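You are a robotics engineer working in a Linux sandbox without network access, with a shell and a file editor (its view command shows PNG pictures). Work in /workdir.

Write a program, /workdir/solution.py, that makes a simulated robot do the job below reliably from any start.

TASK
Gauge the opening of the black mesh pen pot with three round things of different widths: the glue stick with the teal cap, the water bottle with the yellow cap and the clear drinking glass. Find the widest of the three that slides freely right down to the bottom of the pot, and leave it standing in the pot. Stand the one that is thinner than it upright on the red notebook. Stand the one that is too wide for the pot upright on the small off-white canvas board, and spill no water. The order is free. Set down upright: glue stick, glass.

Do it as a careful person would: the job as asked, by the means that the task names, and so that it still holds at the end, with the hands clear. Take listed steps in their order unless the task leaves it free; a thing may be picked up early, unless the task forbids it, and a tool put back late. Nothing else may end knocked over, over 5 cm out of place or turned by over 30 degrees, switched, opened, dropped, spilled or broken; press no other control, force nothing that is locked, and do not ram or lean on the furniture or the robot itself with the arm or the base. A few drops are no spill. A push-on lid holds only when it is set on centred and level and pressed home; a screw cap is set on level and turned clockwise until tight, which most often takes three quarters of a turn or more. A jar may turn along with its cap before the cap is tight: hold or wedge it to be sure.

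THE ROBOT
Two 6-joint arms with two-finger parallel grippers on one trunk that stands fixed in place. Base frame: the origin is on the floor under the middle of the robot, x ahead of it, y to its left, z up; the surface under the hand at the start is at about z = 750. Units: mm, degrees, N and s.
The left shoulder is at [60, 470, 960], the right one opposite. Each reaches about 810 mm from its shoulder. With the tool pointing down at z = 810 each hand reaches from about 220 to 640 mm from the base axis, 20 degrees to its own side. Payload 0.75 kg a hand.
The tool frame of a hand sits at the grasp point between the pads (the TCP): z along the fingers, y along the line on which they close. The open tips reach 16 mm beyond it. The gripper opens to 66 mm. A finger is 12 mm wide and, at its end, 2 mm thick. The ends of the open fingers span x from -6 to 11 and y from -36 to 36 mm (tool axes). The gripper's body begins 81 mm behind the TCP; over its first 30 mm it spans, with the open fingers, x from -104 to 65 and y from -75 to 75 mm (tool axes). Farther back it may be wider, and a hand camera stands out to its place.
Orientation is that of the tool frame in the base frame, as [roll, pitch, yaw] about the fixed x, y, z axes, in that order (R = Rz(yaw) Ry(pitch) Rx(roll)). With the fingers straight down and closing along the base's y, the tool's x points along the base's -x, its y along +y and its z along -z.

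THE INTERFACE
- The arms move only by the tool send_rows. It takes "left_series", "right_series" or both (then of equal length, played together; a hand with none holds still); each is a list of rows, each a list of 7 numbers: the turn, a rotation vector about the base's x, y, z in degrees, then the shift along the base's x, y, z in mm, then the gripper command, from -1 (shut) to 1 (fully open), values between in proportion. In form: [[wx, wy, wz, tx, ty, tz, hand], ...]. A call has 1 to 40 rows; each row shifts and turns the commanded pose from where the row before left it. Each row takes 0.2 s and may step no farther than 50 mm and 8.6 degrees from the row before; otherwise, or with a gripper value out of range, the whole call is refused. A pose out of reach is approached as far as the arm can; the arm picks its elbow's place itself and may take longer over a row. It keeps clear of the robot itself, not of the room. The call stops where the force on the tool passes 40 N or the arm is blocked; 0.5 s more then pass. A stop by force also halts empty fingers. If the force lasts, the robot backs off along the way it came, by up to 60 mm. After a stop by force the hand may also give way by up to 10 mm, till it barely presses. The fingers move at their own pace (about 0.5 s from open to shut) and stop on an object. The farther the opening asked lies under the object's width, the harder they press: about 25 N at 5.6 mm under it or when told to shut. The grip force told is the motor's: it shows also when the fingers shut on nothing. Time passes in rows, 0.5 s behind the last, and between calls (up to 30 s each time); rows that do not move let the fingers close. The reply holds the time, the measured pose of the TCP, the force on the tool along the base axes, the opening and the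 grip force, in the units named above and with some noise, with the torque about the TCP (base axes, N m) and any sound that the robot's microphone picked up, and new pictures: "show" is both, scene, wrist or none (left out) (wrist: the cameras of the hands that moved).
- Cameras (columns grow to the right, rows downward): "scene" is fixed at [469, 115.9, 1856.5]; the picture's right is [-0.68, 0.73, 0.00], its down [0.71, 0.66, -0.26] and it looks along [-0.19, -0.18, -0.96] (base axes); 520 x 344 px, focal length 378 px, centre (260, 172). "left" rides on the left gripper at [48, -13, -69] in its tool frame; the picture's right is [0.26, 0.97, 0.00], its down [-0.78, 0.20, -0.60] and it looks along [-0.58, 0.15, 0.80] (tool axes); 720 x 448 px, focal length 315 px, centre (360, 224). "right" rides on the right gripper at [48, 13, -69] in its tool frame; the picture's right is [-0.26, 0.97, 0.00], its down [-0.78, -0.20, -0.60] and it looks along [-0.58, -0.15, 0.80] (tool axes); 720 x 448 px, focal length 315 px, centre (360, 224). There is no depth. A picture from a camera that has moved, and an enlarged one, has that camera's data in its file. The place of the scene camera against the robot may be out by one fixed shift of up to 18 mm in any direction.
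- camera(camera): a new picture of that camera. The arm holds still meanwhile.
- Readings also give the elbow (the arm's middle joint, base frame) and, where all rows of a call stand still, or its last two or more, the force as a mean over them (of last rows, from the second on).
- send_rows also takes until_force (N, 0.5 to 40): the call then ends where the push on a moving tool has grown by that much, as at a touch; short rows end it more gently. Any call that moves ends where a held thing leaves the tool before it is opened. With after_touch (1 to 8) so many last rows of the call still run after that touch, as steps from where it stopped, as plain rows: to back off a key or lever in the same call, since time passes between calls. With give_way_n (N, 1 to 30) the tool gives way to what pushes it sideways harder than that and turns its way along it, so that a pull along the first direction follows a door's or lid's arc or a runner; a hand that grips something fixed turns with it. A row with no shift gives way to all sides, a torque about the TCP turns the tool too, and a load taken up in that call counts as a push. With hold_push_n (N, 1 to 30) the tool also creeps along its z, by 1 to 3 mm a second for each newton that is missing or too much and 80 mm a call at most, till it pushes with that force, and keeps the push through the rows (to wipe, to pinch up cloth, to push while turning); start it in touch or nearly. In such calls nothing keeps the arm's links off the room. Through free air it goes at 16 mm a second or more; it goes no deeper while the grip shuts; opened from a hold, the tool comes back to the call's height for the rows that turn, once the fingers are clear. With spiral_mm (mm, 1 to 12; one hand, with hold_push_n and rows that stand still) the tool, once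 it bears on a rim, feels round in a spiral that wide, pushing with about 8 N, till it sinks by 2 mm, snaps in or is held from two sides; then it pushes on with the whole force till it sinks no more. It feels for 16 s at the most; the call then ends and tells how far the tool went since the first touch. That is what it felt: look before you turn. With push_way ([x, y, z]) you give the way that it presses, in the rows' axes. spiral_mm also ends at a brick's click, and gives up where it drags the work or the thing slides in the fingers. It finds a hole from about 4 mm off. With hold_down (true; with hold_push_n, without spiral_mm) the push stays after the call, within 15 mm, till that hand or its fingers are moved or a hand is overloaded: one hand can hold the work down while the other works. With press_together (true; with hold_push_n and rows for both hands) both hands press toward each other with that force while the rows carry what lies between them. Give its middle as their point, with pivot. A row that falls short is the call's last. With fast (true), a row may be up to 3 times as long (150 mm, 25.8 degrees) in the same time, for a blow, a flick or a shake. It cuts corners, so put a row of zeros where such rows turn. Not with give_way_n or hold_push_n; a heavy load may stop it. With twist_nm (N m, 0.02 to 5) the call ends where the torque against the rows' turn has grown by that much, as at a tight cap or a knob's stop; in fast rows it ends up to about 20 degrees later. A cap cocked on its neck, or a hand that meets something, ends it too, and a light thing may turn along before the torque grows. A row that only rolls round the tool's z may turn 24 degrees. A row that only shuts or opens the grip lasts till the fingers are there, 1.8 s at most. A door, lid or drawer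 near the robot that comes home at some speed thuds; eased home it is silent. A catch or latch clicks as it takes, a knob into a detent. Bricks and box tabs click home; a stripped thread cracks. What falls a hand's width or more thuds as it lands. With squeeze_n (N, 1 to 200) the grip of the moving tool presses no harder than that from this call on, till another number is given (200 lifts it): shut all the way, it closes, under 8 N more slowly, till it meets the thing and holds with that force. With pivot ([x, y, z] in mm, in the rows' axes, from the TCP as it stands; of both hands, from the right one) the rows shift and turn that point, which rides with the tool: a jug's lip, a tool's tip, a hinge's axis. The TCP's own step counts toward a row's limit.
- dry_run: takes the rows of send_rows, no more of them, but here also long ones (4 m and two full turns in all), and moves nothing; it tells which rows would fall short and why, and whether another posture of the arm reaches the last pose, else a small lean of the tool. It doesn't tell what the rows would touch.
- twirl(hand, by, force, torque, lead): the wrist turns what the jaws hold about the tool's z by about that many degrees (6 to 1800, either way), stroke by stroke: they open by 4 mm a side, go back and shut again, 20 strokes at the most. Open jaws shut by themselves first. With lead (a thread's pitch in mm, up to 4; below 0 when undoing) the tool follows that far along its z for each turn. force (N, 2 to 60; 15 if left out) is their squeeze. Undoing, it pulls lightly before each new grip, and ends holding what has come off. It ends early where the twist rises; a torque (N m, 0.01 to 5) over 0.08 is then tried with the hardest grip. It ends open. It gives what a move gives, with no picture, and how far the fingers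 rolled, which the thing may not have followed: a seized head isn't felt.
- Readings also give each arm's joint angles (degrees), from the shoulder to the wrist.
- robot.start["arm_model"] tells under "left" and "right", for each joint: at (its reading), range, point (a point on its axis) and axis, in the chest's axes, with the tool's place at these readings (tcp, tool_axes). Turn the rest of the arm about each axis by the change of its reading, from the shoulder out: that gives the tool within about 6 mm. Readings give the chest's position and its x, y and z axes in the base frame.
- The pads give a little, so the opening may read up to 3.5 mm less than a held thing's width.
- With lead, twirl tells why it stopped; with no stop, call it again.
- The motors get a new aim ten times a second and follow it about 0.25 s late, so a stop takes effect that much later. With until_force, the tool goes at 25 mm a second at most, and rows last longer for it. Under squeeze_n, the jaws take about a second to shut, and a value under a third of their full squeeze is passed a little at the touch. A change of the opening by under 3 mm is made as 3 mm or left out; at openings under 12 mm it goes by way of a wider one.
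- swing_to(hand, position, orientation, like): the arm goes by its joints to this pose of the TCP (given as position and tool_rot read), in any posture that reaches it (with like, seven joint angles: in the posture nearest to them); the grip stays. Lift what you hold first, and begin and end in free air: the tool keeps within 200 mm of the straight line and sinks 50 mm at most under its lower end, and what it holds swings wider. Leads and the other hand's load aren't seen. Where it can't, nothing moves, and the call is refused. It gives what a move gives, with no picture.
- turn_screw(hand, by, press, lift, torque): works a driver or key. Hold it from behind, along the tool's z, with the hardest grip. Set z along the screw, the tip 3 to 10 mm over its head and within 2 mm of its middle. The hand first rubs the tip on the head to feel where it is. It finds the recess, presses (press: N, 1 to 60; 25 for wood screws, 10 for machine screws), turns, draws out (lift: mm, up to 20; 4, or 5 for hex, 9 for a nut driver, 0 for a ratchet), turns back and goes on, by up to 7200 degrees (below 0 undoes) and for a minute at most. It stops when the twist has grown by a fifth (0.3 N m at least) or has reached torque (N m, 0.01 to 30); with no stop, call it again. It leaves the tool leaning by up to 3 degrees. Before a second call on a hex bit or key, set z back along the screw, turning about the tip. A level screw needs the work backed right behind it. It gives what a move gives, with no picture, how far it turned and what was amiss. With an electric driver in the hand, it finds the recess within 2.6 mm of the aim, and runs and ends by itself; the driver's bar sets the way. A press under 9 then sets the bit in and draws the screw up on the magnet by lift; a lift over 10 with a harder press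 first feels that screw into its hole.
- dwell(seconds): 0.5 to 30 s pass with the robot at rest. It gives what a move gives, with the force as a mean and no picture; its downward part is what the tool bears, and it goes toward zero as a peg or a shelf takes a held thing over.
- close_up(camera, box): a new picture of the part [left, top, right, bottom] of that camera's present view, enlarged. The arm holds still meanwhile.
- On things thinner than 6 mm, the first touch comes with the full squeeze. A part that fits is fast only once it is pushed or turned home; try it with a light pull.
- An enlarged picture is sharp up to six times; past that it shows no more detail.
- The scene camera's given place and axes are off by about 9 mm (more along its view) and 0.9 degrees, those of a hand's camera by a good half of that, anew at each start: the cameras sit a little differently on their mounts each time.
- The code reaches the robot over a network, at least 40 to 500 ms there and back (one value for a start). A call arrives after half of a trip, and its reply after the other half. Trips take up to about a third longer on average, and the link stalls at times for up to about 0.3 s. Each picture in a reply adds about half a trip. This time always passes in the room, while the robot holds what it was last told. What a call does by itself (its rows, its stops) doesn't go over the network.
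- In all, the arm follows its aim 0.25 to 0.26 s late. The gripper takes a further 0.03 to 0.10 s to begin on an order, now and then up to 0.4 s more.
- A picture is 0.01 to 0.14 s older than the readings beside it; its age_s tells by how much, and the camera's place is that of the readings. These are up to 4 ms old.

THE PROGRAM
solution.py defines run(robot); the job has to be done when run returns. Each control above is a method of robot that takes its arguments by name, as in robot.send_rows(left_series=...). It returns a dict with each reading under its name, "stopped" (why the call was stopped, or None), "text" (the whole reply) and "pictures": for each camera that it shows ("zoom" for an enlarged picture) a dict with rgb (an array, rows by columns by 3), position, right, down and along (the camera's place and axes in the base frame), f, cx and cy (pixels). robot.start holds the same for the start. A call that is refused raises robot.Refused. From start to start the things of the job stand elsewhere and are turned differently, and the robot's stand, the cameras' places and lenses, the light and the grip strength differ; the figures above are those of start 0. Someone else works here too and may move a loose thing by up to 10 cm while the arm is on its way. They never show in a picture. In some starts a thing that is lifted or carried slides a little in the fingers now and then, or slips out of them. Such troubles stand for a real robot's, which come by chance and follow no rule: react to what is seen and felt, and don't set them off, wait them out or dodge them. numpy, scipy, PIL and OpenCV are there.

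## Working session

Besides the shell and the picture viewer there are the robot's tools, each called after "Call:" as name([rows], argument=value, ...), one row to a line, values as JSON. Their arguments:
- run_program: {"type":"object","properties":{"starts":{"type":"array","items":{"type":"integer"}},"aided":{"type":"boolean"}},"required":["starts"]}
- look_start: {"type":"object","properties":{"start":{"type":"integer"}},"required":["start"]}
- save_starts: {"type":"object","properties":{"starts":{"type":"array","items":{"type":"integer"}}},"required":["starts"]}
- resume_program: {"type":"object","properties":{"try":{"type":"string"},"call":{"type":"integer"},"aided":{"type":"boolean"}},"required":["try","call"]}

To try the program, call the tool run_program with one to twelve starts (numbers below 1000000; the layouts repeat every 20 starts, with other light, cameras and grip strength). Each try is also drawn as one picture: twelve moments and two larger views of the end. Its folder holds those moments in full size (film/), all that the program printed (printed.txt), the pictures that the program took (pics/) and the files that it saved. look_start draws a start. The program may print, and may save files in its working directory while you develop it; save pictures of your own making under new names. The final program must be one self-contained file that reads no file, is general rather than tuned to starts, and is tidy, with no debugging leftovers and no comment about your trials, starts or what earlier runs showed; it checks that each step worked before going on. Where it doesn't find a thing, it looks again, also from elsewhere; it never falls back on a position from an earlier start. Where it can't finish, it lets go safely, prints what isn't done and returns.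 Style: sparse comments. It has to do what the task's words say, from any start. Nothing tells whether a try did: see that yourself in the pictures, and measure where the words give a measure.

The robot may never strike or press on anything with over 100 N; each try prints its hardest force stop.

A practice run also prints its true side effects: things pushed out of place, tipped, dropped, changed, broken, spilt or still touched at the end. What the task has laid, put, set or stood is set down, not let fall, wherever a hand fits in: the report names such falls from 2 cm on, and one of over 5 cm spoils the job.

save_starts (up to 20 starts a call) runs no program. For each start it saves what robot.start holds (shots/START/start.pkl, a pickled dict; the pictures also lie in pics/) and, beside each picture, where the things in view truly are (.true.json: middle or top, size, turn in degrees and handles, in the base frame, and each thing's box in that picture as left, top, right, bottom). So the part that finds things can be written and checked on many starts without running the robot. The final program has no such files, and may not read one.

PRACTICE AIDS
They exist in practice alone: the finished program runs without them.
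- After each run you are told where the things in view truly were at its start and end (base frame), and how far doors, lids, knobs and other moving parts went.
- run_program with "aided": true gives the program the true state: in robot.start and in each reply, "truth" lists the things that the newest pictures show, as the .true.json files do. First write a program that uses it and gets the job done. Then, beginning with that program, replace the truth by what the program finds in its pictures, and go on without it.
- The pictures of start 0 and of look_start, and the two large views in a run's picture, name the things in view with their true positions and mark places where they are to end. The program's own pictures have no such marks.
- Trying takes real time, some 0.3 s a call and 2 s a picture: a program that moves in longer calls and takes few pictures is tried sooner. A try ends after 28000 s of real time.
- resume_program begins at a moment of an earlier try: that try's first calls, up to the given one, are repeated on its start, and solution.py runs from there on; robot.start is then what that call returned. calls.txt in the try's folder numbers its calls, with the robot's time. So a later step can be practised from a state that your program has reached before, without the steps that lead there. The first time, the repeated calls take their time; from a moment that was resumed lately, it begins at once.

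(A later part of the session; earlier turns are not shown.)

```bash
cd /workdir && cat src/d_find.py
```

```text
COLOURS = {  # hue and its tolerance, least saturation, least value
    "yellow": (24, 7, 110, 80), "teal": (91, 11, 70, 40), "red": (1, 8, 85, 90),
    "white": (0, 90, 0, 130)}
COMPASS = heading(np.arange(0, 360, 10)).T
SHIFTS = np.arange(-20, 20.1, 0.5)


def colour_mask(view, colour):
    hue, tolerance, saturation, value = COLOURS[colour]
    h, s, v = cv2.split(cv2.cvtColor(blur(view.rgb, 0.7), cv2.COLOR_RGB2HSV).astype(np.float32))
    vivid = s < 70 if colour == "white" else s > saturation
    return ((abs((h - hue + 90) % 180 - 90) <= tolerance) & vivid & (v > value)) * view.clear


def outlines(view, colour):
    """For each patch of a colour, how far it extends in each direction; NaN where it is cut off."""
    mask = cv2.morphologyEx(colour_mask(view, colour).astype(np.uint8), cv2.MORPH_CLOSE, np.ones((3, 3)))
    _, labels, stats, _ = cv2.connectedComponentsWithStats(mask)
    inside = cv2.erode(view.clear, np.ones((5, 5)), borderValue=0)
    found = []
    for label in 1 + np.flatnonzero(stats[1:, 4] > 40):
        pixels = cv2.convexHull(np.argwhere(labels == label)[:, ::-1].astype(np.int32))[:, 0]
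        extent = pixels @ COMPASS.T
        u, v = pixels[extent.argmax(0)].T
        found.append(np.where(inside[v, u] > 0, extent.max(0) + 0.3, np.nan))
    return [outline for outline in found if np.isfinite(outline).sum() > 14]


def circle(middle, radius, axis=UP, step=10):
    across = unit(np.cross(axis, np.eye(3)[abs(axis).argmin()]))
    return middle + radius * heading(np.arange(0, 360, step)).T @ [across, np.cross(axis, across)]


def outline_gap(view, outline, points):
    """How far, in mm, the outline of some points lies from one that was seen."""
    depth = max((points.mean(0) - view.P) @ view.R[:, 2], 1.0)
    gap = (view.project(points) @ COMPASS.T).max(0) - outline
    return gap[np.isfinite(outline)] * max(depth, 30) / view.f


class Thing:
    """Something on the desk; its foot is the middle of its underside."""

    def __init__(self, name, radius, height, foot=None):
        self.name, self.radius, self.height = name, radius, height
        self.foot, self.axis, self.unrest = foot, UP, 0.2
        self.cylinders = [(radius, height)]

    @property
    def top(self):
        return self.foot + self.height * self.axis

    def distance(self, points):
        along = (points - self.foot) @ self.axis
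        across = norm(points - self.foot - along[:, None] * self.axis)
        beyond = np.array([np.c_[across - r, abs(along - h / 2) - h / 2] for r, h in self.cylinders])
        return (norm(np.maximum(beyond, 0)) + np.minimum(beyond.max(-1), 0)).min(0)

    def skin(self, foot, axis, margin=0):
        return np.vstack([circle(foot + s * axis, self.radius + margin, axis, 30)
                          for s in np.linspace(0, self.height + margin, 5)])

    def flanks(self, view, foot, heights, leans):
        """Steps of shade outward across both flanks, by sideways shift, lean and height."""
        side = unit(np.cross(UP, view.P - foot))
        axes = foot + (SHIFTS[:, None, None] + np.outer(np.radians(leans), heights))[..., None] * side
        inner, outer = ([view.sample(view.shade, axes + sign * (self.radius + step) * side + heights[:, None] * UP)
                         for sign in (1, -1)] for step in (-1.2, 0.8))
        return np.subtract(outer, inner)

    def change(self, before, after, shown):
        """How much its part of the picture differs between two views from nearly one place, from 0 to about 1."""
        mask = shown & after.silhouette(self.skin(self.foot, self.axis, 30 if self.height < 20 else 5))
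        middle = (self.foot + self.top) / 2
        pixels, b = np.argwhere(mask) + (before.project(middle) - after.project(middle))[::-1], after.detail[mask]
        patches = [ndimage.map_coordinates(before.detail, (pixels + shift).T, order=1)
                   for shift in product((-0.7, 0, 0.7), repeat=2)]
        return min((a - b) @ (a - b) / (a @ a + b @ b + 0.0003 * len(a) + 0.1) for a in patches)

    def refind(self, view, guess, shifts, demand=1.0):
        """The foot, among some shifts of a guess, that fits a near view best; None if none fits."""
        score = self.evidence(view, guess, shifts)
        best = np.argmax(score * (1 - 0.0004 * norm(shifts) ** 2))
        return guess + shifts[best] if score[best] > demand * self.sure else None


class Capped(Thing):
    """Found by its coloured cap."""

    sure = 0.115

    def __init__(self, name, radius, height, colour, cap_radius, cap_height):
        super().__init__(name, radius, height)
        self.colour, self.cap_radius, self.cap_height = colour, cap_radius, cap_height

    def cap(self, foot, axis=UP):
        return np.vstack([circle(foot + axis * (self.height - drop), self.cap_radius, axis)
                          for drop in (0, self.cap_height)])

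    def find(self, views):
        seen = [(view, outline) for view in views for outline in outlines(view, self.colour)]
        most, best = 0, None
        for (view, outline), level in product(seen, (DESK + 1, DESK + 13)):
            known = np.isfinite(outline)
            middle = np.linalg.lstsq(np.c_[COMPASS, np.ones(len(COMPASS))][known], outline[known])[0][:2]
            foot = at(view.cast(middle, level + self.height - self.cap_height / 2), level)
            gaps = np.array([np.mean(abs(outline_gap(*pair, self.cap(foot)))) for pair in seen])
            support = np.maximum(3 - gaps, 0).sum()
            if within(foot, AREA) and support > most and np.sum(gaps < 3) > 1:
                most, best = support, ([pair for pair, gap in zip(seen, gaps) if gap < 3], foot)
        if best is None:
            return None
        seen, guess = best
        return optimize.least_squares(lambda foot: np.concatenate(
            [outline_gap(*pair, self.cap(foot)) for pair in seen] + [(foot - guess)[2:]]), guess, loss="cauchy").x

    def evidence(self, view, guess, shifts):
        """The mean step in colour across the cap's edges."""
        red, green, blue = cv2.split(blur(view.rgb.astype(np.float32), 1))
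        tint = (np.minimum(green, blue) - red) / (green + 20) if self.colour == "teal" else (
            np.minimum(red, green) - blue) / (red + 20)
        r, low, high = self.cap_radius - 0.3, self.height - self.cap_height, self.height
        toward, above = unit(at(view.P - guess, 0)), view.P[2] > guess[2] + high
        edges = [((0, side * r, z), (0, side, 0)) for side in (1, -1) for z in np.linspace(low + 1, high - 3, 10)]
        for way in heading(np.arange(-55, 56, 10)).T:
            edges.append((at(r * way, low), -UP))
            edges.append((at(-r * way, high), at(-0.7 * way, 0.7)) if above else (at(r * way, high - 1), UP))
        points, outward = np.array(edges).transpose(1, 0, 2) @ [toward, np.cross(UP, toward), UP]
        X, tint = guess + points + shifts[:, None], np.clip(tint, 0, 0.6)
        return np.mean(view.sample(tint, X - outward) - view.sample(tint, X + outward), 1)

    def sunk(self, before, after):
        """How far it has gone down between two views from one place."""
        foot = self.refind(after, self.foot, lattice(2, -34, 3), 0.7)
        return 0 if foot is None else (self.foot - foot)[2]


class Vessel(Thing):
    """Found by its rim. The glass looks paler than the desk; the pot does not, or has the bottle in it."""

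    sure = 0.24

    def __init__(self, name, radius, height, pale):
        super().__init__(name, radius, height)
        self.pale = pale

    def score(self, views, X, radius):
        """Evidence for a circular line round each point of a grid."""
        along = across = cover = 0
        for view in views:
            height = view.P[2] - X[0, 0, 2]
            plan = blur(view.sample(view.shade, X), np.clip(height / 220, 0.8, 1.3))
            shown = view.sample(view.clear, X) * (norm(X - view.P) < 2.2 * height)
            xx, yy, xy = (cv2.Sobel(plan, cv2.CV_32F, *order) / 4 for order in ((0, 2), (2, 0), (1, 1)))
            gain = shown * np.tanh((xx + yy) / 0.005) / (np.hypot(xx - yy, 2 * xy) + 0.015)
            along, across, cover = along + (xx - yy) * gain, across + 2 * xy * gain, cover + shown
        spots = grid((-45, -45), (46, 46), 1, 0)
        ring, angle = np.exp(-(norm(spots) - radius) ** 2 / 1.3), 2 * np.arctan2(spots[..., 1], spots[..., 0])
        along, across, cover = (cv2.filter2D(image, -1, weight * ring / ring.sum(), borderType=0) for image, weight
                                in ((along, np.cos(angle)), (across, np.sin(angle)), (cover, 1)))
        return (along + across) / (cover + 0.5)

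    def rim(self, views):
        """The rim's radius at the middle of the wall."""
        X = grid(*around(self.foot, 50), 1, self.top[2] - 1.5)
        return max(np.arange(30, 44, 0.5), key=lambda radius: self.score(views, X, radius)[48:53, 48:53].max())

    def paleness(self, views, foot):
        body = np.vstack([circle(foot + 35 * UP, r) for r in (8, 16, 24)])
        desk = np.vstack([circle(foot, r) for r in (50, 70, 90)])
        steps = []
        for view in views:
            shown = view.sample(view.clear, desk) > 0.5
            if view.sample(view.clear, body).min() > 0.5 and shown.mean() > 0.3:
                steps.append(np.median(view.sample(view.shade, body))
                             - np.percentile(view.sample(view.shade, desk)[shown], 35))
        return np.median(steps) if steps else np.nan

    def find(self, views, taken=None):
        X = grid(AREA[0] - 48, AREA[1] + 48, 1, DESK + self.height - 1.5)
        score = self.score(views, X, self.radius - 1.5)
        peaks = np.argwhere((score == ndimage.maximum_filter(score, 61)) & (score > self.sure))
        for i, j in sorted(peaks, key=lambda peak: -score[tuple(peak)]):
            near = np.s_[max(i - 2, 0):i + 3, max(j - 2, 0):j + 3]
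            weight = np.maximum(score[near] - 0.7 * score[i, j], 0)
            foot = at(np.tensordot(weight, X[near], 2) / weight.sum(), DESK)
            if taken is not None and norm((foot - taken)[:2]) < 30:
                if not self.pale and norm((foot - taken)[:2]) < 12:
                    return foot
            elif within(foot, AREA) and (self.paleness(views, foot) > 0.15) == self.pale:
                return foot
        return None

    def evidence(self, view, guess, shifts):
        result = np.zeros(len(shifts))
        for rise in np.unique(shifts[:, 2]):
            X = grid(*around(guess, 70), 1, guess[2] + rise + self.height - 1.5)
            level = shifts[:, 2] == rise
            i, j = np.rint(shifts[level, :2] + 70).astype(int).T
            result[level] = self.score([view], X, self.radius - 1.5)[i, j]
        return result

    def sunk(self, before, after):
        band = np.vstack([circle(self.top, self.radius + step, step=2) for step in np.arange(-6.5, 4, 0.5)])
        drops, likeness = np.arange(-4, 34), []
        for lowered in band - drops[:, None, None] * UP:
            shown = before.sample(before.clear, band) * after.sample(after.clear, lowered)
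            likeness.append(unit(shown * before.sample(before.detail, band))
                            @ unit(shown * after.sample(after.detail, lowered)))
        return drops[np.argmax(np.maximum(likeness, 0.11) * (1 - 0.012 * abs(drops)))]


class Flat(Thing):
    """A rectangle of one colour that lies on the desk."""

    def __init__(self, name, size, height, colour):
        super().__init__(name, min(size) / 2, height)
        self.size, self.colour, self.turn = np.array(size), colour, 0

    def distance(self, points):
        return (abs((points - self.foot) @ rot(self.turn * UP))[..., :2] - self.size / 2).max(-1)

    def find(self, views):
        X = grid(AREA[0] - 100, AREA[1] + 100, 4, DESK + self.height)
        votes = cover = 0
        for view in views:
            shown = view.sample(view.clear, X) * (norm(X - view.P) < 2.2 * (view.P[2] - DESK))
            votes, cover = votes + shown * (2 * view.sample(colour_mask(view, self.colour), X) - 1), cover + shown
        votes, spots, best = votes / np.maximum(cover, 1), grid((-160,) * 2, (161,) * 2, 4, 0), 0
        for turn in range(0, 180, 5):
            beyond = (abs(spots @ rot([0, 0, turn]))[..., :2] - self.size / 2).max(-1)
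            face, margin = beyond < 0, (beyond > 0) & (beyond < 16)
            score = cv2.filter2D(votes, -1, (face / face.sum() - margin / margin.sum()) / 2, borderType=0)
            if score.max() > best:
                best, self.turn, foot = score.max(), turn, at(X[np.unravel_index(score.argmax(), score.shape)], DESK)
        return foot if best > 0.5 and within(foot, AREA) else None
```

```bash
cd /workdir && cat src/e_cell.py
```

```text
class Cell:
    """The robot, what it knows of the desk, and its moves."""

    # Views of the left hand: TCP, azimuth and tilt. The right hand mirrors them. The last is where a hand rests.
    TOUR = [(320, 400, 1100, 0, -5), (430, 400, 1080, -80, -15), (430, 260, 1080, -110, 10), (370, 210, 1090, -55, 0),
            (320, 80, 1080, -40, -3), (290, 130, 1090, -5, 5), (400, 150, 1070, 55, -15), (300, 300, 1070, -20, 20),
            (380, 330, 1090, -80, 5)]

    def __init__(self, robot, things):
        self.robot, self.things, self.map, self.posts = robot, things, None, {}
        self.arms = [Arm(side, robot.start) for side in SIDES]
        self.random = np.random.default_rng(0)

    def call(self, control, **arguments):
        reply = getattr(self.robot, control)(**arguments)
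        if "left_position" in reply:
            for arm in self.arms:
                arm.read(reply)
        return reply

    def play(self, rows, **options):
        """False if the move ended early, as friction in a stretched arm or a settling grip may make it."""
        count = max(map(len, rows.values()))
        series = {arm.side + "_series": part + arm.still(count - len(part)) for arm, part in rows.items()}
        for first in range(0, count, 40):
            chunk = {name: part[first:first + 40] for name, part in series.items()}
            stopped = self.call("send_rows", **chunk, **options)["stopped"]
            if stopped and "force" not in stopped and "held thing" not in stopped:
                raise Trouble(stopped)
            if stopped:
                for arm in rows:
                    arm.slack = np.zeros(6)
                return False
        return True

    def other(self, arm):
        return self.arms[arm is self.arms[0]]

    def clearance(self, arm, q, ignore=(), opening=None):
        """Least distance from the arm, and from what it holds, to anything else."""
        balls = arm.balls(q, opening)
        x, y, z, r = balls.T
        gaps = [z - r - DESK - 12, np.maximum(x - 205, z - 835) - r, np.maximum(690 - x, z - 880) - r,
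                np.maximum.reduce([550 - x, abs(y) - 260, 1185 - z]) - r]
        if arm.load:
            p, R = arm.pose(q)
            skin = arm.load.thing.skin(p + R @ arm.load.foot, R @ arm.load.axis)
            balls, ignore = np.vstack([balls, np.c_[skin, np.zeros(len(skin))]]), (*ignore, arm.load.thing)
        gaps += [thing.distance(balls[:, :3]) - balls[:, 3] for thing in self.solids() if thing not in ignore]
        others = self.other(arm).balls(self.other(arm).q)
        gaps.append((distance.cdist(balls[:, :3], others[:, :3]) - others[:, 3]).min(1) - balls[:, 3] - 15)
        return min(gap.min() for gap in gaps)

    def route(self, arm, goal, upright=False):
        """Poses that lead to the goal clear of everything; upright ones keep their tilt and stay low if they can."""
        if arm.solve(*goal, arm.bend, 0) is None:
            raise Trouble("a pose is out of reach")
        tries = ((40, 0, 0, 0), (40, 80, 80, 110), (25, 200, 80, 110), (10, 400, 80, 110))
        if upright:
            tries = ((20, 0, 0, 0), (20, 80, 40, 0), (10, 100, 40, 0), (10, 300, 70, 0), (10, 400, 60, 200))
        for margin, count, width, rise in tries:
            nodes = [arm.pose(), goal]
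            for _ in range(count):
                p, R = between(*nodes[:2], np.clip(self.random.uniform(-0.4, 1.4), 0, 1))
                shift, turn = self.random.normal(size=3), self.random.normal(size=3) * (25 * UP if upright else 14)
                nodes.append((p + at(shift * width, abs(shift[2]) * rise), rot(turn) @ R))
            way = self.connect(arm, nodes, margin)
            if way:
                return way
        raise Trouble("there is no free way")

    def connect(self, arm, nodes, margin):
        """The shortest free way from the first pose to the second by way of the others."""
        joints = [arm.q] + [arm.solve(*node, arm.bend, 10 if i else 0) for i, node in enumerate(nodes[1:])]
        ends = [(arm.chain(q)[0], self.clearance(arm, q) - 3) for q in joints[:2]]

        def free(q):
            near = min(room + margin / 160 * norm(arm.chain(q)[0] - p) for p, room in ends)
            return self.clearance(arm, q) > min(margin, near)

        nodes = [node for node, q in zip(nodes, joints) if q is not None and free(q)]
        places = [np.r_[p, 80 * R.ravel()] for p, R in nodes]
        costs, checked = distance.cdist(places, places) + 40, set()
        for _ in range(200):
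            before, way = csgraph.dijkstra(costs, indices=1, return_predecessors=True)[1], [0]
            while way[-1] > 1 or len(way) == 1:
                way.append(before[way[-1]])
            if way[-1] < 0:
                break
            for i, j in set(zip(way, way[1:])) - checked:
                path = arm.line(nodes[i], nodes[j])
                if path is None or not all(map(free, path)):
                    costs[i, j] = costs[j, i] = 0
                    break
                checked.add((i, j))
            else:
                return [nodes[i] for i in way[1:]]
        return None

    def glide(self, arm, goal, step=15):
        for _ in range(3):
            path = arm.line(arm.pose(), goal)
            if path is None:
                raise Trouble("a pose is out of reach")
            finished = self.play({arm: arm.rows(path, step)})
            if arm.load and not arm.has_hold:
                raise Trouble(f"the {arm.load.thing.name} has slipped out")
            if finished:
                return
        raise Trouble("something is in the way")

    def settle(self, arm, goal, within=1.5):
        """Close the gap that sag and friction leave."""
        for _ in range(6):
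            p, R = arm.pose()
            if max(norm((p - goal[0]) * [1, 1, 0.4]), 2 * norm(rotvec(R @ goal[1].T))) < within:
                break
            self.glide(arm, goal)

    def travel(self, arm, goal, within=8):
        for pose in self.route(arm, goal):
            self.glide(arm, pose, 30)
            self.settle(arm, pose, 15)
        self.settle(arm, goal, within)

    def flip(self, arm):
        """Bend the wrist the other way, high up at the arm's own side."""
        azimuth = -10 * arm.sign
        poses = {bend: (at(arm.shoulder[:2] + reach * heading(azimuth), 1080), tool(azimuth, tilt))
                 for bend, reach, tilt in ((1, 400, 20), (-1, 560, 95))}
        self.travel(arm, poses[arm.bend], 20)
        q = arm.solve(*poses[-arm.bend], -arm.bend)
        p, R = arm.chain(q)[:2]
        self.call("swing_to", hand=arm.side, position=p.tolist(), like=np.insert(q, 2, 0).tolist(),
                  orientation=Rotation.from_matrix(R).as_euler("xyz", degrees=True).tolist())
        arm.slack = np.zeros(6)
        if abs(arm.q - q).max() > 15:
            raise Trouble("the wrist did not turn over")

    def jaws(self, arm, opening, squeeze=200):
        arm.grip = 2 * opening / JAWS - 1
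        if not any(self.play({arm: arm.still(6)}, squeeze_n=squeeze) for _ in range(3)):
            raise Trouble("the fingers are held up")

    def look(self, arm):
        other = self.other(arm)
        return View(self.call("camera", camera=arm.side)["pictures"][arm.side], arm, other.balls(other.q))

    def vantage(self, arm, point, azimuth, ignore):
        """A free pose from which the hand's camera sees a point along some azimuth; None if there is none."""
        place, axes = arm.lens()
        ray = axes @ unit(np.array([0, -0.2, 1]))
        others = self.other(arm).balls(self.other(arm).q)
        for reach, elevation in product((280, 330, 390, 460), (35, 45, 27)):
            R = tool(azimuth, 90 - elevation - np.degrees(np.arctan2(-ray[0], ray[2])))
            R = rot(UP * turn_between(R @ ray, at(heading(azimuth), 0), UP)) @ R
            pose = point - reach * R @ ray - R @ place, R
            q, sight = arm.solve(*pose), np.linspace(point, point - reach * R @ ray, 15)
            gaps = [thing.distance(sight) for thing in self.solids() if thing not in ignore]
            gaps.append(distance.cdist(sight, others[:, :3]) - others[:, 3])
            if q is not None and self.clearance(arm, q) > 30 and min(map(np.min, gaps)) > 35:
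                return pose
        return None

    def watch(self, arm, point, ignore):
        """Two views of a point from well apart."""
        ahead = bearing(point - arm.shoulder)
        spots = {turn: self.vantage(arm, point, ahead + turn, ignore) for turn in range(-75, 76, 15)}
        turns = [turn for turn in spots if spots[turn]]
        if not turns:
            raise Trouble("there is no place to watch from")
        pair = min(product(turns, turns), key=lambda ab: abs(ab[0] - ab[1] - 65) + abs(sum(ab)) / 8)
        views = []
        for pose in sorted((spots[turn] for turn in pair), key=lambda pose: span(pose, arm.pose())):
            self.travel(arm, pose, 30)
            views.append(self.look(arm))
        return views

    def solids(self):
        return [thing for thing in self.things if thing.foot is not None and not isinstance(thing, Flat)]

    def stop(self, arm, number):
        x, y, z, azimuth, tilt = self.TOUR[number]
        return at((x, y * arm.sign), z), tool(azimuth * arm.sign, tilt)

    def survey(self):
        views = []
        for numbers in zip(range(9), (0, 4, 5, 7, 1, 2, 3, 6, 8)):
            goals = {arm: arm.solve(*self.stop(arm, number), spare=0) for arm, number in zip(self.arms, numbers)}
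            if not any(self.play({arm: arm.rows(np.linspace(arm.q, q, 12), 30) + arm.still(1)
                                  for arm, q in goals.items()}) for _ in range(3)):
                raise Trouble("something is in the way")
            views += [self.look(arm) for arm in self.arms]
        self.map = self.map or DeskMap(views, self.arms)
        self.posts = dict(zip(self.arms, views[-2:]))
        return views

    def survey_alone(self, arm, scatter=0):
        """One hand's tour, as far as the way is free; with scatter, it looks from other places."""
        views = []
        for number in range(len(self.TOUR)):
            (p, R), (x, y, turn) = self.stop(arm, number), self.random.uniform(-scatter, scatter, 3)
            pose = p + (x, y, 0), rot(turn / 2 * UP) @ R
            q = arm.solve(*pose, spare=0)
            if q is not None and self.clearance(arm, q) > 35:
                with suppress(Trouble):
                    self.travel(arm, pose, 30)
                    views.append(self.look(arm))
        self.posts[arm] = self.look(arm)
        return views

    def disturbed(self, arm, handled):
        """The things that the resting other hand no longer sees as it did. Each alarm makes the next less likely."""
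        before, after = self.posts[self.other(arm)], self.look(self.other(arm))
        shown = cv2.erode(before.clear * after.clear, np.ones((7, 7))) > 0
        for foot in [handled.foot] + ([arm.hanging] if arm.load else []):
            shown &= ~after.silhouette(handled.skin(foot - 15 * UP, UP, 25))
        things = [thing for thing in self.things if thing is not handled and thing.foot is not None]
        things = [thing for thing in things if thing.change(before, after, shown) > thing.unrest]
        for thing in things:
            thing.unrest += 0.1
        return things
```

```bash
cd /workdir && cat src/f_job.py
```

```text
Grasp = namedtuple("Grasp", "offset R back bend cost")
Load = namedtuple("Load", "thing foot axis view slid")
Plan = namedtuple("Plan", "score thing target arm grasp turn")


class Stick(Capped):
    opening, squeeze, held, lift, reach = 60, 200, (19, 28), 34, 780

    def grasps(self, ahead):
        for turn, tilt, rise in product(range(-120, 121, 12), (-20, 0, 10, 20, 30, 40, 55), (0, 10)):
            yield Grasp((73 + rise) * UP, tool(ahead + turn, tilt), 75 * UP, 1, abs(turn) / 20 + abs(tilt) / 10 + rise)


class Bottle(Capped):
    """Hangs in the fingers by its cap. A hard grip would bite into the thin neck."""

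    opening, squeeze, held, lift, reach = JAWS, 12, (22, 36), 24, 688

    def __init__(self):
        super().__init__("water bottle", 32, 216, "yellow", 16, 19)
        self.cylinders = [(32, 158), (27, 178), (19, 216)]

    def grasps(self, ahead):
        for turn, tilt in product((0, -20, 20), (90, 97, 104)):
            yield Grasp(194 * UP, tool(ahead + turn, tilt), at(-75 * heading(ahead + turn), 10), -1,
                        abs(turn) / 4 + (tilt - 90) / 4)


class Glass(Vessel):
    opening, squeeze, held, lift, reach = 36, 200, (1.5, 8), 26, 688

    def grasps(self, ahead):
        for turn, side, tilt in product(range(-120, 121, 15), (90, -90), (-15, 0, 15, 30)):
            R = tool(ahead + turn, tilt) @ rot([3.5 * np.sign(side), 0, 0])
            wall = at((self.radius - 3.5) * heading(ahead + turn + side), self.height - 19)
            yield Grasp(wall - 3 * R[:, 0], R, 72 * UP, 1, abs(turn) / 20 + abs(tilt) / 2)


class Job(Cell):
    def __init__(self, robot):
        self.stick = Stick("glue stick", 12.5, 95, "teal", 12.3, 34)
        self.bottle = Bottle()
        self.glass = Glass("glass", 40, 92, True)
        self.pot = Vessel("pen pot", 40, 98, False)
        self.notebook = Flat("notebook", (155, 210), 13, "red")
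        self.board = Flat("canvas board", (150, 100), 3, "white")
        super().__init__(robot, [self.stick, self.bottle, self.glass, self.pot, self.notebook, self.board])
        self.targets, self.plan, self.ground = {}, None, []

    def clear_hands(self):
        if self.plan:
            if self.plan.arm.load:
                self.put_down(self.plan.arm)
            self.withdraw(self.plan.arm)
            self.plan = None
        for arm in sorted(self.arms, key=lambda arm: -arm.bend):
            if arm.bend < 0:
                self.flip(arm)
            if self.map:
                self.travel(arm, self.stop(arm, 0), 30)
            if arm.grip < 1:
                self.jaws(arm, JAWS)

    def withdraw(self, arm):
        """Rise straight up, in case something nearby has been moved."""
        p, R = arm.pose()
        least, top = min(self.clearance(arm, arm.q) - 2, 20), None
        for z in np.arange(p[2] + 25, 1070, 25):
            q = arm.solve(at(p, z), R, arm.bend)
            if q is None or q[2] < 50 or self.clearance(arm, q) < least:
                break
            top = at(p, z)
        if top is not None:
            self.glide(arm, (top, R), 20)

    def locate(self, things, views):
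        for thing in things:
            thing.foot = thing.find(views, self.bottle.foot) if isinstance(thing, Vessel) else thing.find(views)
            if thing.foot is not None and thing.foot[2] < DESK + 3:
                self.ground.append(thing.foot)

    def relocate(self, arm, things):
        """Find things again with the other hand; True if any has moved. One not found is avoided where it was."""
        feet = [thing.foot for thing in things]
        self.locate(things, self.survey_alone(self.other(arm)))
        lost = [thing.name for thing in things if thing.foot is None]
        for thing, foot in zip(things, feet):
            if thing.foot is None:
                thing.foot = foot
        if lost:
            raise Trouble(f"the {lost[0]} is out of sight")
        return any(norm(thing.foot - foot) > 10 for thing, foot in zip(things, feet))

    def seat(self, target):
        return target.foot + 4 * UP if target is self.pot else target.top

    def done(self, thing):
        target = self.targets[thing]
        if thing.foot is None or target.foot is None:
            return False
        gap = thing.foot - self.seat(target)
        return abs(gap[2]) < 7 and norm(gap[:2]) < (12 if target is self.pot else target.radius - thing.radius * 0.75)

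    def vacant(self, thing):
        """Spots of bare desk for a thing, between places where things have stood."""
        ends = np.unique(np.round(np.array(self.ground) / 10) * 10, axis=0)
        spots = np.vstack([np.linspace(a, b, 7) for a, b in combinations(ends, 2)])
        spots = [thing.foot] + [at(spot * 20, DESK) for spot in np.unique(np.round(spots[:, :2] / 20), axis=0)]
        others = [other for other in self.things if other is not thing and other.foot is not None]
        return [spot for spot in spots if all(other.distance(spot[None])[0] > thing.radius + 12 for other in others)]

    def room(self, arm, thing, poses, bend):
        """The clearance at some poses, and what it costs that the arm is stretched there."""
        joints = [arm.solve(*pose, bend) for pose in poses]
        spare = thing.reach - norm((poses[0][0] - arm.shoulder)[:2])
        if spare < 0 or any(q is None for q in joints):
            return -np.inf, 0
        return (min(35, *(self.clearance(arm, q, [thing], thing.opening) for q in joints)),
                max(0, 14 - spare / 5, *((70 - q[2]) / 3 for q in joints)))

    def plans(self, thing, target):
        """Arms and grasps that take a thing to a target, with the turn on the way."""
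        seat, rise = self.seat(target), UP * (135 if target is self.pot else 35)
        for arm in self.arms:
            ahead = bearing(thing.foot - arm.shoulder)
            sweep = bearing(seat - arm.shoulder) - ahead
            for grasp in thing.grasps(ahead):
                p = thing.foot + grasp.offset
                first, strain = self.room(arm, thing, [(p + s * grasp.back, grasp.R) for s in (0, 0.5, 1)], grasp.bend)
                for extra in (0, 30, -30, 60, -60) if first > 6 else ():
                    turn = rot(UP * (sweep + extra))
                    end, R = seat + turn @ grasp.offset, turn @ grasp.R
                    last, more = self.room(arm, thing, [(end + s, R) for s in (0, rise, turn @ grasp.back)], grasp.bend)
                    if last > 6:
                        way = [between((p + rise, grasp.R), (end + rise, R), s) for s in (0.25, 0.5, 0.75)]
                        hindrance = np.clip(10 - self.room(arm, thing, way, grasp.bend)[0], 0, 60) / 4
                        score = min(first, last) - grasp.cost - abs(extra) / 8 - max(strain, more) - hindrance
                        yield Plan(score, thing, target, arm, grasp, turn)
                    if last >= first:
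                        break

    def best_plan(self, thing, target, doubt=0):
        return max(self.plans(thing, target), key=lambda plan: plan.score + self.random.normal(0, doubt), default=None)

    def options(self, thing, doubt):
        """The direct move, or else moves to bare spots from where a hand can go on."""
        direct = self.best_plan(thing, self.targets[thing], doubt)
        if direct:
            return [direct]
        spots = self.random.permutation(self.vacant(thing)[1:])[:24]
        plans = filter(None, (self.best_plan(thing, Thing("desk", 0, 0, spot)) for spot in spots))
        plans = sorted(plans, key=lambda plan: self.prospect(plan, [thing]))[-4:]
        return [plan._replace(score=plan.score - 55) for plan in plans]

    def prospect(self, plan, things):
        """How well a move goes, with the other moves after it in their best order. The bottle had better come last."""
        foot, plan.thing.foot = plan.thing.foot, self.seat(plan.target)
        left = [thing for thing in things if not self.done(thing)]
        later = filter(None, (self.best_plan(thing, self.targets[thing]) for thing in left))
        rest = max((self.prospect(other, left) for other in later), default=-60 * len(left))
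        plan.thing.foot = foot
        return plan.score + rest - 3 * len(left) * (plan.target is self.pot)

    def choose(self, things, doubt):
        """The next move; after failures, chance has a say."""
        things = [thing for thing in things if thing.foot is not None and self.targets[thing].foot is not None]
        plans = [plan for thing in things for plan in self.options(thing, doubt)]
        if not plans:
            raise Trouble("nothing that is left can be found and reached")
        return max(plans, key=lambda plan: self.prospect(plan, things) + self.random.normal(0, 3 * doubt))

    def confirm(self, arm, thing):
        foot = thing.refind(self.look(arm), thing.foot, lattice(14, -3, 3))
        if foot is None:
            raise Trouble(f"the {thing.name} is not where it was")
        if self.check_desk(arm):
            raise Trouble("something has been moved")
        return at(foot, thing.foot[2])

    def pick(self, thing, arm, grasp):
        if arm.bend != grasp.bend:
            self.flip(arm)
        self.jaws(arm, thing.opening)
        self.travel(arm, (thing.foot + grasp.offset + grasp.back, grasp.R), 4)
        for share in (0.6, 0):
            thing.foot = self.confirm(arm, thing)
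            goal = thing.foot + grasp.offset + share * grasp.back, grasp.R
            self.glide(arm, goal, 10)
        self.settle(arm, goal, 2)
        self.jaws(arm, 0, thing.squeeze)
        p, R = arm.pose()
        foot = R.T @ (thing.foot - p)
        foot[1] = -grasp.offset @ grasp.R[:, 1]
        thing.foot, arm.load = at(p + R @ foot, thing.foot[2]), Load(thing, foot, R.T @ UP, self.look(arm), 0)
        if not arm.has_hold:
            raise Trouble(f"the {thing.name} is not in the fingers")

    def check_hold(self, arm):
        """Follow the load as it slides down in the fingers; True if it has done so."""
        load, view = arm.load, self.look(arm)
        view.P, view.R = load.view.P, load.view.R
        slid = load.thing.sunk(load.view, view)
        if slid < load.slid + 6:
            return False
        arm.load = load._replace(foot=load.foot - (slid - load.slid) * load.axis, slid=slid)
        if slid > load.thing.height - self.plan.grasp.offset[2]:
            raise Trouble(f"the {load.thing.name} has slid too far")
        return True

    def check_desk(self, arm):
        """Follow things that someone moves; True if there were any."""
        things = self.disturbed(arm, self.plan.thing)
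        return bool(things) and self.relocate(arm, things)

    def carry(self, arm, foot, R, checks=()):
        """Raise the load and take it level to a place, in short legs; False as soon as a check notes a change."""
        start = arm.pose()
        way = [arm.holding(at(arm.hanging, foot[2]), start[1])]
        for rising in (True, False):
            if not rising:
                start, way = arm.pose(), self.route(arm, arm.holding(foot, R), True)
            for a, b in zip([start] + way, way):
                for share in np.linspace(0, 1, int(span(a, b) / 70 + 1.93))[1:]:
                    self.glide(arm, between(a, b, share), 9)
                    if any(check(arm) for check in checks):
                        return False
        return True

    def lower(self, arm, seat, R):
        """Go down until the load bears on something, then ease off; returns the height left above the seat."""
        goal, pressed, friction = arm.holding(seat, R)[0], 0, 10
        height = arm.pose()[0][2] - goal[2]
        for _ in range(60):
            before, step = height, np.clip(height / 3, 4, 10)
            self.glide(arm, (goal + (before - step) * UP, R), 6)
            height = arm.pose()[0][2] - goal[2]
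            if before - height > 0.45 * step:
                pressed, friction = min(step - before + height, 0), arm.force[2]
            else:
                pressed += step - before + height
            if pressed > (11 if height < 6 else 22) or pressed > 3 and arm.force[2] > friction + 9 or height < -22:
                break
        self.play({arm: [[0, 0, 0, 0, 0, float(max(pressed, 0)), arm.grip]]})
        return height

    def release(self, arm):
        thing, grasp = arm.load.thing, self.plan.grasp
        p, R = arm.pose()
        self.jaws(arm, thing.opening)
        thing.foot, arm.load = at(arm.hanging, min(arm.hanging[2], DESK + 13)), None
        self.glide(arm, (p + R @ grasp.R.T @ grasp.back, R), 10)

    def put_down(self, arm):
        """Stand the load on the nearest bare spot, if it is still held, and let go."""
        thing, here, R = arm.load.thing, arm.hanging, arm.pose()[1]
        spots = sorted(self.vacant(thing), key=lambda spot: norm(spot - at(here, DESK)) + norm(spot - thing.foot) / 2)
        for spot in spots[:40]:
            if not arm.has_hold:
                break
            goal = arm.holding(spot, rot(UP * turn_between(here - arm.shoulder, spot - arm.shoulder, UP)) @ R)
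            if self.room(arm, thing, [goal], arm.bend)[0] > 6:
                with suppress(Trouble):
                    height = self.pot.height + 25 if here[2] > DESK + 60 else np.clip(here[2] - DESK, 15, thing.lift)
                    self.carry(arm, spot + height * UP, goal[1])
                    if self.lower(arm, spot, goal[1]) < 30:
                        break
        else:
            self.lower(arm, at(arm.hanging, DESK), arm.pose()[1])
        self.release(arm)

    def align(self, arm):
        """Measure where the hanging bottle and the pot are with the other hand's camera; False if it sees no pot."""
        sides, gaps = [], []
        for view in self.watch(self.other(arm), self.pot.top + 30 * UP, [self.bottle, self.pot]):
            pot = np.tanh(self.pot.flanks(view, self.pot.foot, np.arange(15, 90, 2), [0]) / 0.2).mean((0, 3))[:, 0]
            steps = self.bottle.flanks(view, at(self.pot.foot, arm.hanging[2]), np.arange(6, 135, 2),
                                       np.arange(-4, 4.1, 0.5))
            bottle = np.tanh(abs(ndimage.uniform_filter1d(steps, 5)) / 0.3).mean((0, 3)).max(1)
            if pot.max() < 0.3:
                return False
            sides.append(unit(np.cross(UP, view.P - self.pot.foot)))
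            gaps.append(SHIFTS[[pot.argmax(), bottle.argmax()]])
        self.pot.foot, bottle = self.pot.foot + np.linalg.lstsq(sides, gaps, 0.1)[0].T
        arm.load = arm.load._replace(foot=arm.load.foot + arm.pose()[1].T @ at(bottle - arm.hanging, 0))
        return True

    def insert(self, arm, R):
        """Try the bottle in the pot; True if it slides right down."""
        if not self.carry(arm, self.pot.top + 26 * UP, R, [self.check_hold]):
            return False
        if not self.align(arm):
            self.relocate(arm, [self.pot])
            return False
        self.settle(arm, arm.holding(self.pot.top + 22 * UP, R), 2)
        return self.lower(arm, self.seat(self.pot), R) < 25

    def stand(self, arm, target, R):
        """Stand the load on the middle of something flat; True if that is still in place."""
        if not self.carry(arm, target.foot + arm.load.thing.lift * UP, R, [self.check_hold, self.check_desk]):
            return False
        return self.lower(arm, target.top, R) < 25 and not self.check_desk(arm)

    def deliver(self, plan):
        self.plan, arm, target, R = plan, plan.arm, plan.target, plan.turn @ plan.grasp.R
        self.pick(plan.thing, arm, plan.grasp)
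        if not any(self.insert(arm, R) if target is self.pot else self.stand(arm, target, R) for _ in range(6)):
            raise Trouble(f"the {plan.thing.name} does not come to rest in its place")
        self.release(arm)

    def gauge(self, views):
        """Compare the glass with the pot's opening by eye. The next widest thing has to prove its fit by sliding in."""
        if self.glass.foot is None or self.pot.foot is None:
            raise Trouble("the glass and the pen pot are not both to be seen")
        if self.glass.rim(views) + WALL / 2 < self.pot.rim(views) - WALL / 2:
            raise Trouble("the glass does not look too wide for the pen pot")
        return {self.stick: self.notebook, self.glass: self.board, self.bottle: self.pot}

    def assess(self):
        """Look the desk over with empty hands; returns the things that are not yet in their places."""
        self.clear_hands()
        views = self.survey()
        self.locate(self.things, views)
        missing = [thing for thing in self.things if thing.foot is None]
        if missing:
            views += [view for arm in self.arms for view in self.survey_alone(arm, 60)]
            self.locate(missing, views)
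        self.targets = self.targets or self.gauge(views)
        return [thing for thing in self.targets if not self.done(thing)]

    def work(self):
        left, failures = [self.stick, self.glass, self.bottle], 0
        for _ in range(12):
            try:
                left = self.assess()
                if not left:
                    return
                self.deliver(self.choose(left, min(failures, 3)))
            except (Trouble, self.robot.Refused) as trouble:
                failures += 1
                print("Looking again:", trouble)
        with suppress(Trouble, self.robot.Refused):
            left = self.assess()
        if left:
            print("Not done:", ", ".join(thing.name for thing in left))


def run(robot):
    Job(robot).work()
```

```bash
cd /workdir && cat dev/log.py dev/off.py dev/sum.sh dev/t24.py dev/t26.py dev/t23.py
```

```text
import pickle as _pickle, time as _time, builtins as _b, traceback as _tb
_out=open('out.txt','w');_S={'t':0,'T':{},'n':0,'d':0,'pics':0}
_NAMES={'glue stick':'stick','water bottle':'bottle','pen pot':'pot','brush water glass':'glass','notebook':'book','small canvas board':'board'}
def _say(*a):_b.print('%4.0f c%-3d'%(_S['t'],_S['n'])+' '*_S['d'],*a,file=_out,flush=True)
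def print(*a,**k):_say('PRINT',*a);_b.print(*a)
def _truth(r):
    T={x['name']:np.array(x['centre']) for x in r.get('truth',[])}
    if all(k in T for k in('lid','water bottle','pen pot')):_S['rel']=(T['pen pot']-2*T['water bottle']+T['lid'])[:2]
    for x in r.get('truth',[]):
        n=_NAMES.get(x['name'])
        if n:
            v=np.array([*x['centre'][:2],x['foot_top_z'][0],x['tilt']],float);o=_S['T'].get(n)
            if o is None or abs(v-o).max()>1.5:
                _S['T'][n]=v
                if o is not None:_say('   ~',n,v.astype(int),'' if _S.get('held')==n else 'MOVED %d'%norm((v-o)[:3]))
class _Spy:
    def __init__(s,r):s.r=r;s.start=r.start;s.Refused=r.Refused;s.log=[('start',{},r.start)];_truth(r.start)
    def __getattr__(s,n):
        f=getattr(s.r,n)
        def g(**k):
            r=f(**k);s.log.append((n,k,r));_S['n']+=1;_S['t']=r.get('time',_S['t']);_truth(r)
            if r.get('stopped'):_say('STOPPED',r['stopped'])
            return r
        return g
def _f(x):
    if isinstance(x,Thing):return x.name
    if callable(x):return ''
    if isinstance(x,Arm):return x.side
    if isinstance(x,View):return 'view%s'%getattr(x,'agree','')
    if type(x).__name__=='Plan':return 'plan(%s %.0f %s cost %.1f > %s)'%(x.thing.name,x.score,x.arm.side,x.grasp.cost,x.target.name)
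    if type(x).__name__=='Grasp':return 'grasp'
    if getattr(x,'shape',0)==(3,3):return ''
    if isinstance(x,(tuple,list)):return '('+' '.join(_f(y) for y in x if getattr(y,'shape',0)!=(3,3))+')' if len(x)<6 else '[%d]'%len(x)
    if isinstance(x,(float,np.floating)):return '%.1f'%x
    return str(x).replace('\n','')
def _trace(cls,name):
    f=getattr(cls,name,None)
    if f is None:return
    def g(s,*a,**k):
        n0=_S['n'];_S['d']+=1
        try:r=f(s,*a,**k)
        except Trouble as e:_S['d']-=1;_say(name,'TROUBLE',e);raise
        _S['d']-=1;x=''
        for arm in s.arms:
            if arm.load:_S['held']=[v for k,v in _NAMES.items() if k.split()[-1]==arm.load.thing.name.split()[-1]][0]
        if name=='release':_S['held']=None
        if name in('settle','travel'):
            p,R=a[0].pose();x='err %s %.1f calls %d'%(p-a[1][0],norm(rotvec(R@a[1][1].T)),_S['n']-n0)
            if name=='travel' or len(a)>2 and a[2]>3:return r
        if name=='locate':a=();x=' '.join('%s %s'%(t.name[-5:],t.foot) for t in s.things)+'\n   TRUE '+' '.join('%s %s'%(k,v.astype(int)) for k,v in _S['T'].items())
        if name=='check_hold':
            p,R=a[0].pose();x='o %.1f foot %s slid %.0f'%(a[0].opening,a[0].hanging,_S['sunk'])
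        if name in('confirm',):x='%s%.2f'%_S['evidence']
        if name=='align':x='%s true %s'%((s.pot.foot-a[0].hanging)[:2],_S.get('rel'))
        if name=='disturbed':x=' '.join('%s %.2f'%kv for kv in _S.pop('change',{}).items())
        _say(name,*[_f(y) for y in a if not(name=='settle')],'->',_f(r) if r is not None else '',x)
        _S.setdefault('ev',[]).append((name,_S['n'],_f(a)))
        return r
    setattr(cls,name,g)
for _n in('settle travel locate disturbed relocate choose confirm pick check_hold carry lower release deliver flip align recover put_down watch stand_up relay gauge').split():_trace(Job,_n)
def _tap(cls,name,g):
    f=getattr(cls,name)
    def h(s,*a):r=f(s,*a);g(s,a,r);return r
    setattr(cls,name,h)
for _c in(Capped,Vessel):
    _tap(_c,'sunk',lambda s,a,r:_S.update(sunk=r));_tap(_c,'evidence',lambda s,a,r:_S.update(evidence=(a[2][r.argmax()],r.max())))
_tap(Thing,'change',lambda s,a,r:_S.setdefault('change',{}).update({s.name[-4:]:r}))
_oi=Job.__init__
def _ni(s,r):_oi(s,r);_S['job']=s
Job.__init__=_ni
_run=run
def run(robot):
    np.set_printoptions(precision=1,suppress=True,linewidth=170)
    s=_Spy(robot)
    try:_run(s)
    except Exception:_say(_tb.format_exc());_b.print('CRASH')
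    finally:
        _pickle.dump(s.log,open('log.pkl','wb'));j=_S['job']
        if j.map:_pickle.dump(dict(v=[(v.P,v.R) for v in j.map.views],ev=_S.get('ev'),**{a.side:a.error for a in j.arms}),open('map.pkl','wb'))
import sys,glob,pickle,time,os
import numpy as np
SRC=''.join(open(f).read() for f in sorted(glob.glob('/workdir/src/*.py')))
exec(compile(SRC,'SRC','exec'),globals())
np.set_printoptions(precision=1,suppress=True,linewidth=170)
class Fake:
    def __init__(s,st):s.start=st
class Run:
        s.L=pickle.load(open(path+'/log.pkl','rb'));s.job=j=Job(Fake(s.L[0][2]));d=s.d=pickle.load(open(path+'/map.pkl','rb'))
        j.map=DeskMap.__new__(DeskMap)
        for a in j.arms:a.error=d[a.side]
        s.pics=[i for i,(n,k,r) in enumerate(s.L) if i and r['pictures']]
    def goto(s,i):
        for n,k,r in s.L[i::-1]:
            if 'left_position' in r:
                for a in s.job.arms:a.read(r)
                break
    def truth(s,i):
        T={}
        for n,k,r in s.L[:i+1]:
            for t in r.get('truth',[]):T[t['name']]=t
        return T
    def view(s,i,reg=True):
        s.goto(i);n,k,r=s.L[i];side=k.get('camera') or [x for x in r['pictures'] if x in SIDES][0]
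        a=s.job.arms[side=='right'];v=View(r['pictures'].get(side) or r['pictures']['zoom'],a,s.job.other(a).balls(s.job.other(a).q))
        if i in s.pics[:len(s.d['v'])]:v.P,v.R=s.d['v'][s.pics.index(i)]
        return v
    def survey(s):
        V=[s.view(i) for i in s.pics[:len(s.d['v'])]]
        for t in s.job.things:t.foot=t.find(V)
        return V
def draw(im,v,X,col=(255,0,255)):
    for u in v.project(X):
        if abs(u).max()<5000:cv2.circle(im,tuple(int(round(x*4)) for x in u),3,col,-1,cv2.LINE_AA,2)
    return im
def sheet(ims,cols,name='v/a.png',scale=1):
    ims=[cv2.resize(np.ascontiguousarray(i),None,fx=scale,fy=scale,interpolation=cv2.INTER_AREA if scale<1 else cv2.INTER_CUBIC) for i in ims];h=max(i.shape[0] for i in ims);w=max(i.shape[1] for i in ims)
    o=np.zeros((h*-(-len(ims)//cols),w*cols,3),np.uint8)
    for k,i in enumerate(ims):
        if i.ndim==2:i=np.dstack([i]*3)
        o[k//cols*h:k//cols*h+i.shape[0],k%cols*w:k%cols*w+i.shape[1]]=np.clip(i,0,255)
    cv2.imwrite('/workdir/'+name,o[...,::-1])
#!/bin/bash
# short digest of runs: dev/sum.sh 012
for d in /workdir/runs/$1_start*; do echo "== ${d##*/}"; grep -E "MOVED ([6-9]|[0-9][0-9])|STOPPED|PRINT|Error|check_hold.* -[12][0-9]\.\]|${2:-align}" $d/out.txt | cut -c1-170 | tr -s ' '; done
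# data set of pictures of held things, with true slides
exec(open('/workdir/dev/off.py').read())
N={'glue stick':'glue stick','water bottle':'water bottle','glass':'brush water glass'}
D=[]
for path in sorted(sum([glob.glob('runs/%s_start*'%x) for x in sys.argv[1:]],[])):
    try:r=Run(path)
    except Exception as e:print(path,e);continue
    cur=None
    for name,n,a in r.d['ev'] or []:
        if name=='pick':
            th=[t for t in r.job.things if t.name in a][0];arm=r.job.arms['right' in a];r.goto(n);p,R=arm.pose()
            T=r.truth(n)[N[th.name]];foot=at(T['centre'],T['foot_top_z'][0])
            cur=dict(path=path,name=th.name,foot=R.T@(foot-p),axis=R.T@UP,items=[]);D.append(cur)
        if name=='check_hold' and cur:
            if not r.L[n][2].get('pictures'):continue
            v=r.view(n);p,R=arm.pose();T=r.truth(n)[N[th.name]]
            slid=(p+R@cur['foot'])[2]-T['foot_top_z'][0]
            cur['items'].append(dict(n=n,rgb=v.rgb,clear=v.clear.astype(np.uint8),P=R.T@(v.P-p),R=R.T@v.R,f=v.f,centre=v.centre,slid=slid,tilt=T['tilt'],opening=arm.opening))
for c in D:
    s=[i['slid'] for i in c['items']]
    if s and max(s)>5:print(c['path'],c['name'],' '.join('%.0f'%x for x in s))
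print(len(D));pickle.dump(D,open('/tmp/held.pkl','wb'))
exec(open('/workdir/dev/t25.py').read().split('fine=')[0])
th=j.glass;err=[];t0=time.time()
for c in D:
    if c['name']!=th.name or len(c['items'])<2:continue
    I=c['items'];a=V(I[0]);line=[];bad=False
    Q=Rotation.align_vectors([UP],[c['axis']])[0].as_matrix()
    def W(i):
        v=V(i);v.P,v.R=Q@I[0]['P'],Q@I[0]['R'];return v
    th.foot=Q@(c['foot']-I[0]['slid']*c['axis']);a=W(I[0])
    for i in I[1:]:
        if not th.held[0]<i['opening']<th.held[1]:continue
        e=th.sunk(a,W(i));t=i['slid']-I[0]['slid'];line.append('%.0f/%.0f'%(t,e));bad|=abs(e-t)>3 or t>4;err.append(e-t)
    if bad:print(c['path'][5:],' '.join(line))
print(len(err),(time.time()-t0)/len(err))
exec(open('/workdir/dev/off.py').read())
ims=[]
for x in sys.argv[1:]:
    s,n=x.split(':');r=Run('runs/'+s);n=int(n);v=r.view(n);g=r.job.glass
    T=r.truth(n)['brush water glass'];foot=at(T['centre'],T['foot_top_z'][0]);sh=lattice(20,-34,16)
    sc=g.evidence(v,foot,sh)
    print(x,foot,v.arm.pose()[0],v.arm.error,'\n',' '.join('%d:%.2f%s'%(z,sc[sh[:,2]==z].max(),sh[sh[:,2]==z][sc[sh[:,2]==z].argmax(),:2]) for z in range(-32,17,4)))
    b=sh[sh[:,2]==0][sc[sh[:,2]==0].argmax()];print(b)
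    im=np.clip(v.rgb*1.8,0,255).astype(np.uint8);draw(im,v,circle(foot+b+90.5*UP,38.5));draw(im,v,circle(foot+90.5*UP,38.5),(0,255,0));ims.append(im[::-1,::-1])
sheet(ims,2)
```

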